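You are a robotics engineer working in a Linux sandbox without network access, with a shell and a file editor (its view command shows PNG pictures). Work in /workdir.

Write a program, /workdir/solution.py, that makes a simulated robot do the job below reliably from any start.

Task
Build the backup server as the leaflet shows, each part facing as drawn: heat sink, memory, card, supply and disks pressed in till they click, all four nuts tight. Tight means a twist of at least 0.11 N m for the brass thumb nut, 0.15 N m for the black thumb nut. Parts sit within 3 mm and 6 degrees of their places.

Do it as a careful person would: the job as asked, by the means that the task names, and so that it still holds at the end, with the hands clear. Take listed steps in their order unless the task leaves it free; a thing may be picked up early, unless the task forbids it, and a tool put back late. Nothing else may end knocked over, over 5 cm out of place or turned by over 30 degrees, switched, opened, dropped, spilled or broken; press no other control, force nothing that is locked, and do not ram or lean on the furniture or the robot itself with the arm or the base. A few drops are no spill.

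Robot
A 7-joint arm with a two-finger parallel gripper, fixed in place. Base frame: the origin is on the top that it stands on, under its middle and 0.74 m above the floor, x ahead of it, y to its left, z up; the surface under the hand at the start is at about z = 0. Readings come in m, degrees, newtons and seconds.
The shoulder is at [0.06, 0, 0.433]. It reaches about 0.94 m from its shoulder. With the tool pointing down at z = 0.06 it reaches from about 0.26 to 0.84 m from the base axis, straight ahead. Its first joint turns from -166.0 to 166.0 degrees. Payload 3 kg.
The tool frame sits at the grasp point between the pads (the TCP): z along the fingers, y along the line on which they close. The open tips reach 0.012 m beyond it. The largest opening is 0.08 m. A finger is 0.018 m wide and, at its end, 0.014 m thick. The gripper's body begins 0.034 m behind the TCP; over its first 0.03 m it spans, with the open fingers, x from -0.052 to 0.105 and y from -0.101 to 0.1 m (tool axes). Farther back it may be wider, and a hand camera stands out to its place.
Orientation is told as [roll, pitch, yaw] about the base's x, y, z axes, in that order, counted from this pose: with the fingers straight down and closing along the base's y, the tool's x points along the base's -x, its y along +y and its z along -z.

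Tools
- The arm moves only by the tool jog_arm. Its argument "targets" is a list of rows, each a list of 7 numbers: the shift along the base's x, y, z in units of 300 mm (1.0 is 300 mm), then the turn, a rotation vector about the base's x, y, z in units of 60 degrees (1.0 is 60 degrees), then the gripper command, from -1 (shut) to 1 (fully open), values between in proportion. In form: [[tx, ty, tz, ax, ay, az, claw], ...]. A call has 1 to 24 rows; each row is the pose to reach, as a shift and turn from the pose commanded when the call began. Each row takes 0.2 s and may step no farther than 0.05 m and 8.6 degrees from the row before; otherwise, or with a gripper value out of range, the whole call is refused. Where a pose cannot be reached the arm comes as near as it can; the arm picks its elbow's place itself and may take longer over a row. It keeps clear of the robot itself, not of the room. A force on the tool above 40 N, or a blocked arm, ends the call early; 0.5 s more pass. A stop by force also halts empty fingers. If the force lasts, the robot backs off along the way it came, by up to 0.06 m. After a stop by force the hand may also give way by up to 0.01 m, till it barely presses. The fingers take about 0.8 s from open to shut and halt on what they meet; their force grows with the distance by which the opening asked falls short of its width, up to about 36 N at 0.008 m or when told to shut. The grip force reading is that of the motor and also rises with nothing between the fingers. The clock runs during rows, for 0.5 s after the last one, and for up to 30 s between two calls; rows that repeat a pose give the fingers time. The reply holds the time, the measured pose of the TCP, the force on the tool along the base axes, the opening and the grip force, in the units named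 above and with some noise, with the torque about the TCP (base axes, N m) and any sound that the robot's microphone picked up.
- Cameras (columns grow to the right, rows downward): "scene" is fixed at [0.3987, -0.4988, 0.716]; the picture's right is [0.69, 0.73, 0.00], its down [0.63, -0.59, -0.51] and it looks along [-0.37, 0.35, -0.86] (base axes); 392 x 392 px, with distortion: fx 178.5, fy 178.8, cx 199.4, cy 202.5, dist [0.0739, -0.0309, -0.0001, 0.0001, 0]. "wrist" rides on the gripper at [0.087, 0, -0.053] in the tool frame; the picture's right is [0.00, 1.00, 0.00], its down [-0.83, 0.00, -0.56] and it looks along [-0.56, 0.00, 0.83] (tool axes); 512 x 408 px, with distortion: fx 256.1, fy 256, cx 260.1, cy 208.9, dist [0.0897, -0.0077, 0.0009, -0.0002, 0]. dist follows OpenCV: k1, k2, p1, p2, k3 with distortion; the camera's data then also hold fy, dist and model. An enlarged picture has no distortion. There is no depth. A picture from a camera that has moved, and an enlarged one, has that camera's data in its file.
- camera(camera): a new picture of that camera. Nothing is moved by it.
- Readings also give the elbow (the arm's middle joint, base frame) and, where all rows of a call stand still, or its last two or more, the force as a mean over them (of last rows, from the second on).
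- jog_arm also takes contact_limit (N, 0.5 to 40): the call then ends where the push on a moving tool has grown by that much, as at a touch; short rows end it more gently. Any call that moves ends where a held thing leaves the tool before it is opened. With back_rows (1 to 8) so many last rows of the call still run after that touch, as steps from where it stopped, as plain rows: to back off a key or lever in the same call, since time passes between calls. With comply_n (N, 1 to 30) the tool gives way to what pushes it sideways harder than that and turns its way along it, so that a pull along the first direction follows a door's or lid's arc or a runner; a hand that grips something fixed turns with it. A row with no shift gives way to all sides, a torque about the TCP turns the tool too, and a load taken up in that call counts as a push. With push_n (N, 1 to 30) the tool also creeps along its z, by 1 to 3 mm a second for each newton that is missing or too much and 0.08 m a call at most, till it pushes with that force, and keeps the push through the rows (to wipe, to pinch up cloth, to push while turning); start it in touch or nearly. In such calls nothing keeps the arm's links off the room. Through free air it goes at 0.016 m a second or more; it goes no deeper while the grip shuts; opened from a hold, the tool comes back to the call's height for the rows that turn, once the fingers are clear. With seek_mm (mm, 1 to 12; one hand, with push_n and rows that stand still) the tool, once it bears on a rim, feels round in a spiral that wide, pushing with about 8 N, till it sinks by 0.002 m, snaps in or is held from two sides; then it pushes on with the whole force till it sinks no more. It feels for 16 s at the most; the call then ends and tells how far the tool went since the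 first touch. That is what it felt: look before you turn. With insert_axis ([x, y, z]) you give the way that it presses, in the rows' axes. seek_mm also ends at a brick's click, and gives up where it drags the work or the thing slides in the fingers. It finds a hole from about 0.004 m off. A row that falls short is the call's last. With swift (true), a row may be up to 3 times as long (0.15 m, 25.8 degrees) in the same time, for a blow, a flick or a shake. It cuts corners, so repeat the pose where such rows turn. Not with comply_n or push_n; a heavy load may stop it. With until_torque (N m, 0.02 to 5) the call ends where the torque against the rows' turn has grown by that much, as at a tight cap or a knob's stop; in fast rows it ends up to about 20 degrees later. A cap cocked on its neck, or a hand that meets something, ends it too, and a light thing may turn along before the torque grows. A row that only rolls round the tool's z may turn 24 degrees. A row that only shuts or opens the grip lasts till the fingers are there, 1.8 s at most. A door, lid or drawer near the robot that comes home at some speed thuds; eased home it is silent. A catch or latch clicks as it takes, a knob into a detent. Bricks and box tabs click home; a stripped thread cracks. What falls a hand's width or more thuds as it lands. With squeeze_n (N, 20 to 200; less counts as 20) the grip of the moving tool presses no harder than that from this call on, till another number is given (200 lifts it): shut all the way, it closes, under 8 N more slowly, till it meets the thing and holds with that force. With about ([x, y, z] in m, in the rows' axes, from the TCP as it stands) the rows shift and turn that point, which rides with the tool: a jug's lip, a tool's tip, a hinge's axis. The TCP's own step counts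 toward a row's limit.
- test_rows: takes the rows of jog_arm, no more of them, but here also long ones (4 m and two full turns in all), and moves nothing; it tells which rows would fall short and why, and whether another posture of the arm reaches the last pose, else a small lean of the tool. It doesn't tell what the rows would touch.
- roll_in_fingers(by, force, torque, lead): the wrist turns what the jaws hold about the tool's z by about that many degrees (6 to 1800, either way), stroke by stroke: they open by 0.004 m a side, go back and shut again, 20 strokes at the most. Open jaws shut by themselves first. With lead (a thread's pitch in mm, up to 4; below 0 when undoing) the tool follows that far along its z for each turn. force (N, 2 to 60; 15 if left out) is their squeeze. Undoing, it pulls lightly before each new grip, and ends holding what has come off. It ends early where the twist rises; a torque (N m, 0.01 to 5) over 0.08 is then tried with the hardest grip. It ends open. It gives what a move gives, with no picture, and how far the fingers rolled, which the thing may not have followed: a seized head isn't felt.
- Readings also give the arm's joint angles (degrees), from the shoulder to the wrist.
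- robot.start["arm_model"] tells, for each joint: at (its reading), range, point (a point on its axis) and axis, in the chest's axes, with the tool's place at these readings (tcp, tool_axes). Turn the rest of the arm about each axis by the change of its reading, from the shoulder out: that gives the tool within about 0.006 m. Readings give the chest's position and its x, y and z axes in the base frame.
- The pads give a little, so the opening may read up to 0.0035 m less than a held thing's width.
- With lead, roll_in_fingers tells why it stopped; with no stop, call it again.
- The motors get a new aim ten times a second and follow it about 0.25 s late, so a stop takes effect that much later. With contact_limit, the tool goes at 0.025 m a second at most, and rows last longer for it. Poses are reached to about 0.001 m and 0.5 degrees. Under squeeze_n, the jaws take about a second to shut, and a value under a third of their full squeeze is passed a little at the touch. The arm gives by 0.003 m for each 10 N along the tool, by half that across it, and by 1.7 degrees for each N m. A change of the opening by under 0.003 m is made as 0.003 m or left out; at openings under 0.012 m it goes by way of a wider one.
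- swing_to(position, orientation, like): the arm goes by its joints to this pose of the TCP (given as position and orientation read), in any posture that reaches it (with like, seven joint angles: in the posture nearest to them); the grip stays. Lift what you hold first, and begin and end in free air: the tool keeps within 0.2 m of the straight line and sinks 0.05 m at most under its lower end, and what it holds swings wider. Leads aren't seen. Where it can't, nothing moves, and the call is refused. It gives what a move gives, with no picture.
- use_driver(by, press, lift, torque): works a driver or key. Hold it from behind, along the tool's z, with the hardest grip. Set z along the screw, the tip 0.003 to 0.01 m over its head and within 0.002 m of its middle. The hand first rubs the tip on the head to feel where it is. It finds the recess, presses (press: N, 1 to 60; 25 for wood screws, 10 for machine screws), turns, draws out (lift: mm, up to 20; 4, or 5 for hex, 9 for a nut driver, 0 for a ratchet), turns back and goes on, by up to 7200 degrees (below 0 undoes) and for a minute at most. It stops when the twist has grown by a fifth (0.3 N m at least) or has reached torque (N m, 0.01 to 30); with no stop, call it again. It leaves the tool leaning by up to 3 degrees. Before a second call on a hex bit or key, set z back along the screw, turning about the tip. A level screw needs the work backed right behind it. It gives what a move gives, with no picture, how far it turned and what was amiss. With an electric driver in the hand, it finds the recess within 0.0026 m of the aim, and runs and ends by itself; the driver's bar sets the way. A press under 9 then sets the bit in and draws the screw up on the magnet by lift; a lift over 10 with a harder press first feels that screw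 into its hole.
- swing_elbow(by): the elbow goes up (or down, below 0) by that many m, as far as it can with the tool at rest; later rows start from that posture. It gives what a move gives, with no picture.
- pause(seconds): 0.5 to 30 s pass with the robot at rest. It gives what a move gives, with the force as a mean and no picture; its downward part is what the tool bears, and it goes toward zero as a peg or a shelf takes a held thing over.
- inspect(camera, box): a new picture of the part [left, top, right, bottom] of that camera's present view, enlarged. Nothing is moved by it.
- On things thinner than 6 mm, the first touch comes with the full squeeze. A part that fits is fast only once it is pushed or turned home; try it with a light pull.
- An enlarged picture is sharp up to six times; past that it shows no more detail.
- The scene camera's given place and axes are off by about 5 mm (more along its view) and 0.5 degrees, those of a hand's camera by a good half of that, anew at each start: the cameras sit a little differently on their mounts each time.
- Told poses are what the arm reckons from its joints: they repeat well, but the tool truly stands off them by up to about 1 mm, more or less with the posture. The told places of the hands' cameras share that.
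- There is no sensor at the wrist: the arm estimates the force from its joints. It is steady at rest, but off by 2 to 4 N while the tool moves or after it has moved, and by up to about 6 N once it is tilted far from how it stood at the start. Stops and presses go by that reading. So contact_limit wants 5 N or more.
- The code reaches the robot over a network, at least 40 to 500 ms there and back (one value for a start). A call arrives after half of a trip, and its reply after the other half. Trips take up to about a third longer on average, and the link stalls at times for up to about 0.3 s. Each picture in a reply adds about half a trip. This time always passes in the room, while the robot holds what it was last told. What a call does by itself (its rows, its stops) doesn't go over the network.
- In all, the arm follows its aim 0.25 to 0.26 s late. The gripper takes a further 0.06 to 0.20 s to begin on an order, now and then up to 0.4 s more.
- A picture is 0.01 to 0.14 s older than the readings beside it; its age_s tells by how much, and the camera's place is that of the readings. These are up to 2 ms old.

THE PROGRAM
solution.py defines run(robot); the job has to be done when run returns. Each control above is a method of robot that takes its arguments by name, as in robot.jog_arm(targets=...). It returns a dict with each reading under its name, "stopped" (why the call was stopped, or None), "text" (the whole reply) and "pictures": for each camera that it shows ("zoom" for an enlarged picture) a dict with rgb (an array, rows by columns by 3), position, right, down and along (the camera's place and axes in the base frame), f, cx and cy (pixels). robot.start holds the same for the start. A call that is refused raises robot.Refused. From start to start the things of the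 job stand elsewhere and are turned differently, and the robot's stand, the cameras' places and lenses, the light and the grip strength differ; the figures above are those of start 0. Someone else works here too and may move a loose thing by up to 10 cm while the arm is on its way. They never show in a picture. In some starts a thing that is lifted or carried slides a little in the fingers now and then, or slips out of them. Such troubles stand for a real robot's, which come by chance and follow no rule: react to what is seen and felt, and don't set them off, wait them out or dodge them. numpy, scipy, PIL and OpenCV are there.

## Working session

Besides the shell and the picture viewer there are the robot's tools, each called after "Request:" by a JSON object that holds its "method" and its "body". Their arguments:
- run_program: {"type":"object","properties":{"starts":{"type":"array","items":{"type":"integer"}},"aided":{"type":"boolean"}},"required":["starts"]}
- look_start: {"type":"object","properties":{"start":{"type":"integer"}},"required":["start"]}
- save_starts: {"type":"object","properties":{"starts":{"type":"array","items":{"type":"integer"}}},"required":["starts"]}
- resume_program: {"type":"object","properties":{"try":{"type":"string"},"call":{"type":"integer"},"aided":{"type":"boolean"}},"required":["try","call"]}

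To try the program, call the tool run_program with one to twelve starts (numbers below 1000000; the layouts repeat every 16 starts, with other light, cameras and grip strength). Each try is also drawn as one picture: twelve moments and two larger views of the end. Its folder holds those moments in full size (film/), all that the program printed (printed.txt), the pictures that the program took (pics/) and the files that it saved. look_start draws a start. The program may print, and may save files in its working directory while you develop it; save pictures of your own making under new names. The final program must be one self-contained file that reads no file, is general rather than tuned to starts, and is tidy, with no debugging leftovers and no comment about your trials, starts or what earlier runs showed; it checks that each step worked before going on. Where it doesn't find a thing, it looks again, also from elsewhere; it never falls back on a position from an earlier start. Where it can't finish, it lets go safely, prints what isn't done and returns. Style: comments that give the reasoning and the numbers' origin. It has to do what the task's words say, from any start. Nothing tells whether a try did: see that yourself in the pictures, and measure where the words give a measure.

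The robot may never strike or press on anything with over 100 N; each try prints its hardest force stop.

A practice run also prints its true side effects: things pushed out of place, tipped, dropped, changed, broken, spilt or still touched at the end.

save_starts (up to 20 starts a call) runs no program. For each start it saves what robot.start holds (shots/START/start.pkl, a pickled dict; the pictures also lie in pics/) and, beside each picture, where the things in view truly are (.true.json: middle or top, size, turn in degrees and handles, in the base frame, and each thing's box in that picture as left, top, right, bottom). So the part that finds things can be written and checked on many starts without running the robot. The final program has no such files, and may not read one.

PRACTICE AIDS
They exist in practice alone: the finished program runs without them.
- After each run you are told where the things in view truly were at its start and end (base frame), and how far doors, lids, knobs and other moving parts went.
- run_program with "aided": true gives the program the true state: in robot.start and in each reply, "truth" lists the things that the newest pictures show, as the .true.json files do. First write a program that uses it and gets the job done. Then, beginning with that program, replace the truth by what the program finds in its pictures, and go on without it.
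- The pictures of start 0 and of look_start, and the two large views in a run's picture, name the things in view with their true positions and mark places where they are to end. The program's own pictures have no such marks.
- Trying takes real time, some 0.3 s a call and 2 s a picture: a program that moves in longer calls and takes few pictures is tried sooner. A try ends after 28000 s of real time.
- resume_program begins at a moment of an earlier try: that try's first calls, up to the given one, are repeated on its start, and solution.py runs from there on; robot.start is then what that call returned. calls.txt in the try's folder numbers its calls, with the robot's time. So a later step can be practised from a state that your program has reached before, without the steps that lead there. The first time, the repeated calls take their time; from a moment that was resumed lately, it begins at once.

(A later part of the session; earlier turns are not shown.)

```bash
cd /workdir; ls; wc -l src/*.py; cat dev/mk.sh
```

```text
dev
pics
runs
shots
solution.py
src
src_033
src_034
src_036
src_038
start0
   149 src/10_geometry.py
   423 src/20_arm.py
   527 src/30_vision.py
   158 src/40_parts.py
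   400 src/45_scene.py
   405 src/50_handling.py
   288 src/60_building.py
    36 src/70_main.py
  2386 total
#!/bin/bash
# usage: mk.sh program.py [run folder] [checkpoint] ; builds a development solution.py
cd /workdir; cat src/*.py dev/debug.py > solution.py
if [ -n "$2" ]; then echo "STATE = $(cat runs/$2/cp_$3.txt)" >> solution.py; grep -o "'calls': [0-9]*" runs/$2/cp_$3.txt; else echo "STATE = None" >> solution.py; fi
cat $1 >> solution.py; (cd /tmp; python3 /workdir/solution.py) && echo built
```

```bash
cd /workdir; cat src/10_geometry.py src/20_arm.py
```

```text
import contextlib
import itertools
import math
import re

import cv2
import numpy as np
from scipy.optimize import least_squares
from scipy.spatial.transform import Rotation

# Lengths are in metres and angles in degrees; part drawings are in millimetres.
MM = 0.001
X, Y, Z = np.eye(3)
SIDES = (1, -1)


class Trouble(Exception):
    """A step did not work out; the caller may try again."""


class Hindered(Trouble):
    """The arm could not work in the pose that was chosen; another pose may do."""


class Lost(Trouble):
    """A part is nowhere to be seen, so another try is of no use."""


def rot(axis, degrees):
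    """Rotation matrices about x, y or z (axis 0, 1 or 2) for any array of angles."""
    angle = np.radians(np.asarray(degrees, float))
    i, j = (axis + 1) % 3, (axis + 2) % 3
    R = np.zeros(angle.shape + (3, 3))
    R[..., axis, axis] = 1
    R[..., i, i] = R[..., j, j] = np.cos(angle)
    R[..., j, i] = np.sin(angle)
    R[..., i, j] = -np.sin(angle)
    return R


def turn_by(rotation_vector):
    return Rotation.from_rotvec(rotation_vector, degrees=True).as_matrix()


def turn_between(first, second):
    """The rotation vector, in the outer frame, that takes one orientation to another."""
    return Rotation.from_matrix(second @ first.T).as_rotvec(degrees=True)


def wrap(degrees, period=360):
    return (degrees + period / 2) % period - period / 2


def norm(v):
    return np.linalg.norm(v, axis=-1)


def unit(v):
    return v / np.maximum(norm(v), 1e-12)[..., None]


class Pose:
    """A rigid placement; `@` chains poses or places points."""

    def __init__(self, t=(0, 0, 0), R=np.eye(3)):
        self.t, self.R = np.array(t, float), np.array(R, float)

    def __matmul__(self, other):
        if isinstance(other, Pose):
            return Pose(self.t + self.R @ other.t, self.R @ other.R)
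        return np.asarray(other) @ self.R.T + self.t

    @property
    def inv(self):
        return Pose(-self.R.T @ self.t, self.R.T)

    @property
    def yaw(self):
        return math.degrees(math.atan2(self.R[1, 0], self.R[0, 0]))

    @property
    def tilt(self):
        return math.degrees(math.acos(np.clip(self.R[2, 2], -1, 1)))

    def squared(self):
        """The same pose rid of rounding errors, which otherwise grow with each correction."""
        return Pose(self.t, Rotation.from_matrix(self.R).as_matrix())

    def shifted(self, by):
        return Pose(self.t + by, self.R)

    def towards(self, other, share):
        return Pose(self.t + share * (other.t - self.t), turn_by(share * turn_between(self.R, other.R)) @ self.R)


def at(x, y, z, yaw=0):
    """A pose given in millimetres."""
    return Pose(np.array([x, y, z]) * MM, rot(2, yaw))


class Boxes:
    """Oriented boxes: centres, axes (as columns) and half sizes."""

    def __init__(self, centres, axes, halves):
        self.centres, self.axes, self.halves = centres, axes, halves

    @staticmethod
    def of(spans):
        """From rows of (x0, x1, y0, y1, z0, z1) in millimetres."""
        spans = np.array(spans, float).reshape(-1, 3, 2) * MM
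        return Boxes(spans.mean(2), np.tile(np.eye(3), (len(spans), 1, 1)), abs(spans[..., 1] - spans[..., 0]) / 2)

    @staticmethod
    def join(sets):
        sets = list(sets) + [Boxes.of([])]
        return Boxes(*(np.concatenate([getattr(s, name) for s in sets]) for name in ("centres", "axes", "halves")))

    def placed(self, pose):
        return Boxes(pose @ self.centres, pose.R @ self.axes, self.halves)

    def lattice(self, spacing):
        """Points throughout the boxes."""
        return np.concatenate([
            centre + np.array(list(itertools.product(*(np.linspace(-h, h, 2 + int(2 * h / spacing)) for h in half)))) @ axes.T
            for centre, axes, half in zip(self.centres, self.axes, self.halves)])

    def distances(self, points):
        local = np.einsum("kji,nkj->nki", self.axes, points[:, None] - self.centres)
        return norm(np.maximum(abs(local) - self.halves, 0)).min(1)

    def gaps(self, origins, turns, others, far=0.04):
        """For each placement of these boxes, a lower bound (at most `far`) on their distance to the others."""
        centres = origins[:, None] + np.einsum("nij,mj->nmi", turns, self.centres)
        local = np.einsum("kji,nmkj->nmki", others.axes, centres[:, :, None] - others.centres, optimize=True)
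        rough = norm(np.maximum(abs(local) - others.halves, 0)) - norm(self.halves)[:, None]
        n, m, k = np.nonzero(rough < far)
        # Separating-axis test in the frame of the other box: six face normals and nine edge pairs.
        mine = others.axes[k].transpose(0, 2, 1) @ turns[n] @ self.axes[m]
        edges = mine.transpose(0, 2, 1)
        crossed = np.cross(np.eye(3)[None, :, None], edges[:, None]).reshape(-1, 9, 3)
        crossed = np.where(norm(crossed)[..., None] > 1e-3, unit(crossed), X)
        normals = np.concatenate([np.broadcast_to(np.eye(3), edges.shape), edges, crossed], 1)
        apart = (abs(normals @ local[n, m, k][..., None]) - abs(normals) @ others.halves[k][..., None]
                 - abs(normals @ mine) @ self.halves[m][..., None])
        result = np.full(len(origins), far)
        np.minimum.at(result, n, apart[..., 0].max(1))
        return result


# ---------------------------------------------------------------------------------------------------------------------
# The arm: kinematics, clearance and motion
# ---------------------------------------------------------------------------------------------------------------------

# Link offsets and joint ranges as robot.start["arm_model"] gives them, reduced to the all-zero posture.
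SHOULDER = np.array([0.06, 0, 0.433])
UPPER_ARM = np.array([0.0825, 0, 0.316])
FOREARM = np.array([-0.0825, 0, 0.384])
WRIST_TO_TCP = np.array([-0.088, 0, 0.207])
JOINT_RANGE = np.array([[-164, 164], [-99, 99], [-164, 164], [6, 174], [-164, 164], [-33, 179], [-209, 119]], float)
DOWN = np.diag([-1.0, 1, -1])  # the tool's axes at orientation [0, 0, 0]
FULL_OPENING = 0.08
OUT_OF_REACH = "out of reach"

# Outlines, from the data sheet and pictures of the robot. Tool frame: palm (two steps), box on its back, camera,
# camera strut and flange; then the handle and the cable plug.
HAND = Boxes.of([(-21, 21, -102, 102, -55, -34), (-29, 29, -103, 103, -100, -55), (-53, -20, -19, 19, -73, -34),
                 (74, 111, -15, 15, -80, -46), (25, 80, -6, 6, -97, -65), (-45, 45, -45, 45, -160, -100)])
FITTINGS = Boxes.of([(0, 75, -80, 0, -138, -102), (-35, 0, 0, 112, -118, -78)])
WRIST = Boxes.of([(-135, 50, -60, 60, -55, 55)])  # in the frame after joint 6
LOWER_FOREARM = Boxes.of([(-55, 55, -125, 125, -200, 55)])  # in the frame after joint 5
# The mounting plate overhangs the table; on it stand the foot and the column, here as balls (x, y, z, radius).
# The sizes include the berth that the arm itself gives them, as test_rows tells it.
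PLATE = Boxes.of([(-300, 145, -130, 215, 64, 101)])
COLUMN = np.r_[[(45, 62, 163, 46), (66, 27, 166, 72), (71, 6, 165, 87), (66, 19, 127, 72), (66, 8, 185, 81)],
               np.linspace((60, 0, 240, 68), (60, 0, 500, 78), 11)] * MM
# With the elbow folded, the wrist comes close to the shoulder's housing. Balls after joint 1, joint 5 and joint 6:
HOUSING = np.array([(0, y, 0, 56) for y in (-74, -37, 0, 37, 74)] + [(0, 0, -z, 57) for z in range(40, 201, 40)]) * MM
FOREARM_BALLS = np.array([(0, 85, 0, 46), (0, 45, 0, 48), (0, 85, -60, 40), (0, 75, -120, 35), (0, 30, -200, 55)]) * MM
WRIST_BALLS = np.array([(0, 0, 0, 52), (-44, 0, 0, 48), (-88, 0, -40, 46), (-88, 0, 0, 46), (-88, 0, 60, 45)]) * MM
LINK_MARGIN = 0.016  # the arm stops when these come about this close
SWING_MARGIN = 0.028  # swing_to keeps this much farther off them than jog_arm does


def fingers(opening):
    """Pad and two steps of the slanted shank of each finger, in the tool frame."""
    half = opening / MM / 2
    steps = [(9, 0, 14, -9, 12), (9.5, 6, 22, -22, -9), (10.5, 14, 27, -34, -22)]
    return Boxes.of([(-x, x, side * (half + y0), side * (half + y1), z0, z1)
                     for side in (1, -1) for x, y0, y1, z0, z1 in steps])


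def tool_turn(yaw, lean=0):
    """Tool axes for a yaw, leaning about the closing line; a positive lean raises the camera."""
    return rot(2, yaw) @ rot(1, lean) @ DOWN


def forward(q):
    """TCP, tool axes, wrist centre and the axes after joints 5 and 6, for an array of postures."""
    upper = rot(2, q[..., 0]) @ rot(1, q[..., 1]) @ rot(2, q[..., 2])
    fore = upper @ rot(1, q[..., 3])
    wrist = SHOULDER + upper @ UPPER_ARM + fore @ FOREARM
    fifth = fore @ rot(2, q[..., 4])
    sixth = fifth @ rot(1, q[..., 5])
    return wrist + sixth @ WRIST_TO_TCP, sixth @ rot(2, q[..., 6]), wrist, fifth, sixth


def postures(pose, step=3.0):
    """All postures that reach a pose: joint 7 is swept, the rest follows in closed form."""
    q7 = np.arange(*JOINT_RANGE[6], step)
    sixth = pose.R @ rot(2, -q7)
    to_shoulder = SHOULDER - pose.t + sixth @ WRIST_TO_TCP
    a, b = norm(UPPER_ARM), norm(FOREARM)
    found = []
    with np.errstate(invalid="ignore"):
        q4 = np.degrees(np.arccos((norm(to_shoulder) ** 2 - a * a - b * b) / (2 * a * b))
                        + math.atan2(UPPER_ARM[0], UPPER_ARM[2]) - math.atan2(FOREARM[0], FOREARM[2]))
        from_fore = -(FOREARM + rot(1, -q4) @ UPPER_ARM)
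        from_sixth = np.einsum("nji,nj->ni", sixth, to_shoulder)
        spread = np.arccos(from_fore[:, 2] / np.hypot(from_sixth[:, 0], from_sixth[:, 2]))
        for wrist_side in (1, -1):
            q6 = wrap(np.degrees(wrist_side * spread - np.arctan2(from_sixth[:, 0], from_sixth[:, 2])))
            v = np.einsum("nij,nj->ni", rot(1, q6), from_sixth)
            q5 = wrap(np.degrees(np.arctan2(from_fore[:, 1], from_fore[:, 0]) - np.arctan2(v[:, 1], v[:, 0])))
            upper = sixth @ rot(1, -q6) @ rot(2, -q5) @ rot(1, -q4)
            for s in (1, -1):
                q1, q2, q3 = np.degrees([np.arctan2(s * upper[:, 1, 2], s * upper[:, 0, 2]),
                                         s * np.arccos(np.clip(upper[:, 2, 2], -1, 1)),
                                         np.arctan2(s * upper[:, 2, 1], -s * upper[:, 2, 0])])
                found.append(np.stack([q1, q2, q3, q4, q5, q6, q7], 1))
        found = np.concatenate(found)
        return found[joint_room(found) > 0.5]


def joint_room(q):
    return np.minimum(q - JOINT_RANGE[:, 0], JOINT_RANGE[:, 1] - q).min(-1)


def body_gaps(boxes, origins, turns):
    """Distance of tool-frame boxes from the robot's own plate and column."""
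    gaps = boxes.gaps(origins, turns, PLATE)
    local = np.einsum("nji,nkj->nki", turns, COLUMN[:, :3] - origins[:, None])
    local = np.einsum("mji,nkmj->nkmi", boxes.axes, local[:, :, None] - boxes.centres, optimize=True)
    return np.minimum(gaps, (norm(np.maximum(abs(local) - boxes.halves, 0)) - COLUMN[:, 3:]).min((1, 2)))


def shoulder_gaps(q):
    """Distance of the forearm and the wrist from the shoulder's housing, for an array of postures."""
    _, _, wrist, fifth, sixth = forward(q)
    balls = np.concatenate([fifth @ FOREARM_BALLS[:, :3].T, sixth @ WRIST_BALLS[:, :3].T], 2) + (wrist - SHOULDER)[..., None]
    apart = norm((rot(2, -q[:, 0]) @ balls).transpose(0, 2, 1)[:, :, None] - HOUSING[:, :3])
    return (apart - np.r_[FOREARM_BALLS, WRIST_BALLS][:, 3:] - HOUSING[:, 3]).min((1, 2))


def leeway(q):
    """How far (degrees) postures are from the joints' ends, or from the shoulder's housing at 3 mm a degree."""
    return np.minimum(joint_room(q), (shoulder_gaps(q) - LINK_MARGIN) / 0.003) if len(q) else np.zeros(0)


def stack(poses):
    return np.array([p.t for p in poses]), np.array([p.R for p in poses])


def line(first, last, spacing=0.01):
    count = 2 + int(max(norm(last.t - first.t) / spacing, norm(turn_between(first.R, last.R)) / 7))
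    return [first.towards(last, share) for share in np.linspace(0, 1, count)]


class Clearance:
    """How much room the arm has among given obstacles, with a given opening and load (tool frame)."""

    def __init__(self, obstacles, opening, load=None):
        self.obstacles, self.opening = obstacles, opening
        self.hand = Boxes.join([HAND, fingers(opening)] + ([] if load is None else [load]))
        self.moving = Boxes.join([self.hand, FITTINGS])

    def gaps(self, origins, turns):
        """For each pose of the tool, its distance from the things and from the robot's own body."""
        return self.moving.gaps(origins, turns, self.obstacles), body_gaps(self.hand, origins, turns)

    def to_things(self, poses):
        return self.moving.gaps(*stack(poses), self.obstacles).min()

    def to_body(self, poses):
        return body_gaps(self.hand, *stack(poses)).min()

    def are_open(self, things, body):
        """Whether a swing can begin or end at such distances."""
        return (things > 0.028) & (body > SWING_MARGIN + 0.004)

    def of_links(self, q):
        _, _, wrist, fifth, sixth = forward(q)
        return np.minimum.reduce([WRIST.gaps(wrist, sixth, self.obstacles), body_gaps(WRIST, wrist, sixth) + 0.01,
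                                  LOWER_FOREARM.gaps(wrist, fifth, self.obstacles), shoulder_gaps(q) - LINK_MARGIN])

    def of_postures(self, q):
        things, body = self.gaps(*forward(q)[:2])
        return np.minimum.reduce([things, self.of_links(q), 4 * (body - SWING_MARGIN) + 0.01])

    def joint_room(self, poses):
        """How far (degrees) the joints stay from their ends along these poses, in the best posture that is clear."""
        choices, room = posture_choices(poses, np.zeros(7))
        return room[self.of_links(choices) > 0.012].max(initial=0) if len(choices) else 0

    def ways_out(self, poses):
        """Ways from the first pose to open air, shortest first: straight up, then level, outwards or sideways."""
        tool = poses[0]
        headings = rot(2, [0, 45, -45, 90, -90]) @ unit((tool.t - SHOULDER) * [1, 1, 0])
        shifts = np.arange(0, 0.23, 0.01)[:, None, None, None] * Z + headings[:, None] * np.arange(0, 0.12, 0.01)[:, None]
        origins = tool.t + shifts.reshape(-1, 3)
        things, body = np.reshape(self.gaps(origins, np.tile(tool.R, (len(origins), 1, 1))), (2, *shifts.shape[:3]))
        clear = ((np.minimum.accumulate(body[:, :1, :1]) > min(body[0, 0, 0], 0) - 0.002) & self.are_open(things, body)
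                 & (np.minimum.accumulate(things, 2) > 0.011) & (np.minimum.accumulate(body, 2) > 0))
        shifts = sorted(shifts[clear], key=lambda shift: shift[2] + 1.3 * norm(shift[:2]) - 0.2 * shift @ headings[0])
        while shifts:
            way = [tool.shifted(shifts[0] * Z), tool.shifted(shifts[0])]
            if self.joint_room(way[::-1] + poses) > 2:
                yield way
            shifts = [shift for shift in shifts if norm(shift - shifts[0]) > 0.018]


def posture_choices(poses, near):
    """Postures for the first pose, best first, from which the following poses can be reached in the same manner."""
    start = postures(poses[0])
    room = leeway(start)
    for pose in poses[1:]:
        later = postures(pose)
        if not len(start) or not len(later):
            return start[:0], room[:0]
        # Joints 1 and 3 trade off freely while the upper arm is upright, so the wrist and elbow tell the manner.
        change = abs(start[:, None, 3:] - later[None, :, 3:]).max(2)
        change = np.maximum(change, abs(start[:, None, :3] - later[None, :, :3]).max(2) / 3)
        room = np.minimum(room, np.where(change < 35, leeway(later)[None] - change / 20, -1).max(1))
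    cost = (-12 * np.minimum(room, 12) + 0.25 * abs(start - near).max(1) + 2 * np.maximum(abs(start[:, 1]) - 50, 0)
            + 0.3 * abs(start[:, 2]))
    order = np.argsort(cost)
    order = order[room[order] > 0]
    return start[order], room[order]


def joint_line(first, last, spacing=2.5):
    return np.linspace(first, last, 2 + int(abs(last - first).max() / spacing))


def plan_path(start, goal, clearance, random):
    """Corner postures of a clear path in joint space, or None. Low paths with a wide berth are tried first."""
    ends = np.array([start, goal])
    end_tcp, end_turns = forward(ends)[:2]
    end_gaps = clearance.of_postures(ends)
    if end_gaps.min() < 0.002:
        return None
    least_down = min(0.7, -end_turns[:, 2, 2].max() - 0.1)  # the tool stays within 45 degrees of pointing down

    def clear(q, berth):
        tcp, turns = forward(q)[:2]
        if tcp[:, 2].max() > end_tcp[:, 2].max() + headroom:
            return False
        # An end may itself lie closer to something; the berth asked for grows with the distance from it.
        wanted = np.clip((end_gaps - 0.002 + 0.15 * norm(tcp[:, None] - end_tcp)).min(1), 0.002, berth)
        return (-turns[:, 2, 2]).min() > least_down and (clearance.of_postures(q) >= wanted).all()

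    def free(a, b, berth):
        q = joint_line(a, b)
        return clear(q[::4], berth) and clear(q, berth)

    def sample():
        q = start + (goal - start) * random.uniform(-0.1, 1.1)
        q += random.normal(0, 1, 7) * [15, 12, 15, 10, 20, 15, 25] * random.uniform(0.3, 2) - [0, 8, 0, 4, 0, 0, 0]
        return np.clip(q, JOINT_RANGE[:, 0] + 3, JOINT_RANGE[:, 1] - 3)

    for berth, headroom, rounds in ((0.03, 0.1, 120), (0.02, 0.14, 200), (0.018, 0.3, 200), (0.010, 1, 400)):
        if free(start, goal, berth):
            return [goal]
        trees = [[start]], [[goal]]  # each entry is the path from that end to a node
        for _ in range(rounds):
            q = sample()
            if not clear(q[None], berth):
                continue
            links = []
            for tree in trees:
                nearest = sorted(tree, key=lambda path: norm(path[-1] - q) + 10 * len(path))[:2]
                links.append(next((path for path in nearest if free(path[-1], q, berth)), None))
                if links[-1]:
                    tree.append(links[-1] + [q])
            if all(links):
                path, corners = links[0] + [q] + links[1][::-1], []
                while len(path) > 1:
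                    skip = next(i for i in range(len(path) - 1, 0, -1) if i == 1 or free(path[0], path[i], berth))
                    path = path[skip:]
                    corners.append(path[0])
                return corners
    return None


def routes(first, last):
    """Ways for the tool round the robot from one pose to another: ever higher and wider, and turning either way."""
    offsets = [pose.t - SHOULDER for pose in (first, last)]
    bearings, radii = np.array([(math.degrees(math.atan2(v[1], v[0])), norm(v[:2])) for v in offsets]).T
    short = wrap(Pose(R=last.R @ first.R.T).yaw)
    for lift, bulge in sorted(itertools.product((0, 0.03, 0.07, 0.12), (0, 0.04, 0.09)), key=sum):
        level = max(first.t[2], last.t[2]) + lift
        for turn in (short, short - math.copysign(360, short)):
            lean = turn_between(first.R, rot(2, -turn) @ last.R)
            yield turn, [Pose(SHOULDER * X + level * Z + rot(2, np.interp(s, (0, 1), bearings)) @ X
                              * (np.interp(s, (0, 1), radii) + bulge * math.sin(math.pi * s)),
                              rot(2, s * turn) @ turn_by(s * lean) @ first.R) for s in np.linspace(0, 1, 9)] + [last]


def through(corners, spacing):
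    """Poses along the straight lines between corners, less the first."""
    return [pose for a, b in zip(corners, corners[1:]) for pose in line(a, b, spacing)[1:]]


class Arm:
    """The robot's controls, with the commanded pose kept track of."""

    def __init__(self, robot):
        self.robot = robot
        self.random = np.random.default_rng(0)
        self.opening = FULL_OPENING  # as commanded
        self.heard = ""
        self.has_lost_load = False
        self.note(robot.start)
        self.aim = self.pose

    def note(self, reply):
        self.reply = reply
        self.pose = Pose(reply["position"], Rotation.from_euler("xyz", reply["orientation"], degrees=True).as_matrix() @ DOWN)
        self.q = np.array(reply["joint angles"])
        self.width = reply["width"]
        self.force = np.array(reply.get("mean force", reply["ft_force"]))
        self.heard += "".join(re.findall("heard:.*", reply["text"]))
        if "left the tool" in (reply.get("stopped") or ""):
            self.aim, self.has_lost_load = self.pose, True
            raise Trouble("the part slipped out of the fingers")
        return reply

    @property
    def has_clicked(self):
        """A catch takes with a snap and comes undone with a pop."""
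        return self.heard.rfind("snap") > self.heard.rfind("pop")

    def rows(self, poses, openings=None):
        return [[*map(float, (p.t - self.aim.t) / 0.3), *map(float, turn_between(self.aim.R, p.R) / 60),
                 float(2 * opening / FULL_OPENING - 1)] for p, opening in zip(poses, openings or itertools.repeat(self.opening))]

    def run_rows(self, poses, openings=None, **options):
        """One jog_arm call through these poses; returns why it stopped early, or None."""
        reply = self.robot.jog_arm(targets=self.rows(poses, openings), **options)
        self.opening = openings[-1] if openings else self.opening
        self.note(reply)
        stopped = reply["stopped"] or (OUT_OF_REACH if OUT_OF_REACH in reply["text"] else None)
        self.aim = self.pose if stopped or "push_n" in options else poses[-1]
        return stopped

    def follow(self, corners, step=0.02, **options):
        """Goes along straight lines; returns why it stopped early, or None."""
        poses = through([self.aim] + list(corners), step) + [corners[-1]]
        for first in range(0, len(poses), 24):
            stopped = self.run_rows(poses[first:first + 24], **options)
            if stopped:
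                return stopped
        return None

    def shift(self, by, **options):
        return self.follow([self.aim.shifted(by)], **options)

    def go(self, *corners, step=0.02):
        """Moves through free air, where any stop is trouble."""
        stopped = self.follow(corners, step)
        if stopped:
            raise Hindered("the arm stopped on its way: " + stopped)

    def settle(self, goal, point=0 * Z):
        """Goes to a nearby pose, with a point of the tool's frame right on its place.

        The joints stick and slip, so the arm stops up to 1 mm off its aim; but its readings tell by how much.
        """
        aim = goal
        for gain in (0.7, 0.5, 0.5, 0.4, 0.4, 0.4):
            self.go(aim, step=0.008)
            miss = goal @ point - self.pose @ point
            LOG("    settle", miss / MM, turn_between(self.pose.R, goal.R))
            if norm(miss[:2]) < 0.55 * MM and abs(miss[2]) < 1 * MM:
                break
            aim = aim.shifted(gain * miss)

    def can_follow(self, corners):
        return "fall short" not in self.robot.test_rows(targets=self.rows(corners))["text"]

    def can_reach(self, pose, opening):
        """Whether, by the arm's own reckoning, some posture reaches this pose clear of the robot itself."""
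        text = self.robot.test_rows(targets=self.rows([pose], [opening]))["text"]
        return "fall short" not in text or "another posture" in text

    def set_opening(self, opening):
        self.opening = opening
        # Letting go of a part that has latched can jolt the arm into a stop, which also halts the fingers.
        if self.run_rows([self.aim] * 2) and opening:
            self.run_rows([self.aim] * 2)

    def swing(self, goal_q):
        """Follows the straight line in joint space, in stretches short enough for swing_to to take them directly."""
        q, stretch = joint_line(self.q, goal_q)[1:], 12
        while len(q):
            end = q[:stretch][-1]
            tcp, turn = forward(end)[:2]
            orientation = Rotation.from_matrix(turn @ DOWN).as_euler("xyz", degrees=True)
            try:
                reply = self.note(self.robot.swing_to(position=tcp.tolist(), orientation=orientation.tolist(), like=end.tolist()))
            except self.robot.Refused:
                if stretch == 1:
                    return False
                stretch //= 2
                continue
            self.aim = self.pose if reply["stopped"] else Pose(tcp, turn)
            if reply["stopped"]:
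                raise Hindered("the arm stopped on its way: " + reply["stopped"])
            q = q[stretch:]
        return True

    def is_well_placed(self, poses, clearance):
        """Whether the present posture, carried on through these poses, keeps the links off things and off each other."""
        q = self.q[None]
        for options in map(postures, poses):
            if not len(options):
                return False
            q = options[np.argmin(abs(options - q) @ [0.3, 0.3, 0.3, 0.3, 1, 0.3, 1])][None]
            if shoulder_gaps(q)[0] < min(0.04, shoulder_gaps(options).max() - 0.015):
                return False
        return clearance.of_links(q)[0] > 0.008 and joint_room(self.q) > 0.5

    def rise(self, clearance):
        """Gets the hand into open air, or at least up as far as it goes."""
        if clearance.are_open(*clearance.gaps(*stack([self.aim])))[0]:
            return
        for way in itertools.islice(clearance.ways_out([self.aim]), 15):
            if self.can_follow(way) and not self.follow(way):
                return
        self.shift(0.04 * Z, step=0.01)

    def travel(self, poses, clearance):
        """Goes to the first pose through free air, in a posture that can go on through the others, if it can."""
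        self.rise(clearance)
        berth = np.clip(clearance.to_things([self.aim, poses[0]]) - 0.002, 0.003, 0.025)
        failed = []
        for turn, route in routes(self.aim, poses[0]):
            way = through([self.aim] + route, 0.02)
            if failed.count(turn) < 3 and clearance.to_things(way) > berth and clearance.to_body(way) > 0.008:
                if self.can_follow(route + poses[1:]):
                    stopped = self.follow(route, 0.04)
                    if stopped not in (None, OUT_OF_REACH):
                        raise Hindered("the arm stopped on its way: " + stopped)
                    if not stopped and self.is_well_placed(poses, clearance) and self.can_follow(poses):
                        return True
                    break
                failed.append(turn)
        # The arm does not get there in its present manner, so it changes its posture on the way.
        LOG("swing", self.q.round(), len(failed))
        choices = posture_choices(poses, self.q)[0]
        if len(choices):
            choices = choices[clearance.of_links(choices) > 0.012]
        for _ in range(4):
            if not len(choices):
                break
            goal = choices[0]
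            choices = choices[abs(choices - goal)[:, 4:].max(1) > 12]
            corners = plan_path(self.q, goal, clearance, self.random)
            if corners and all(self.swing(corner) for corner in corners) and self.can_follow(poses):
                return True
        return False
```

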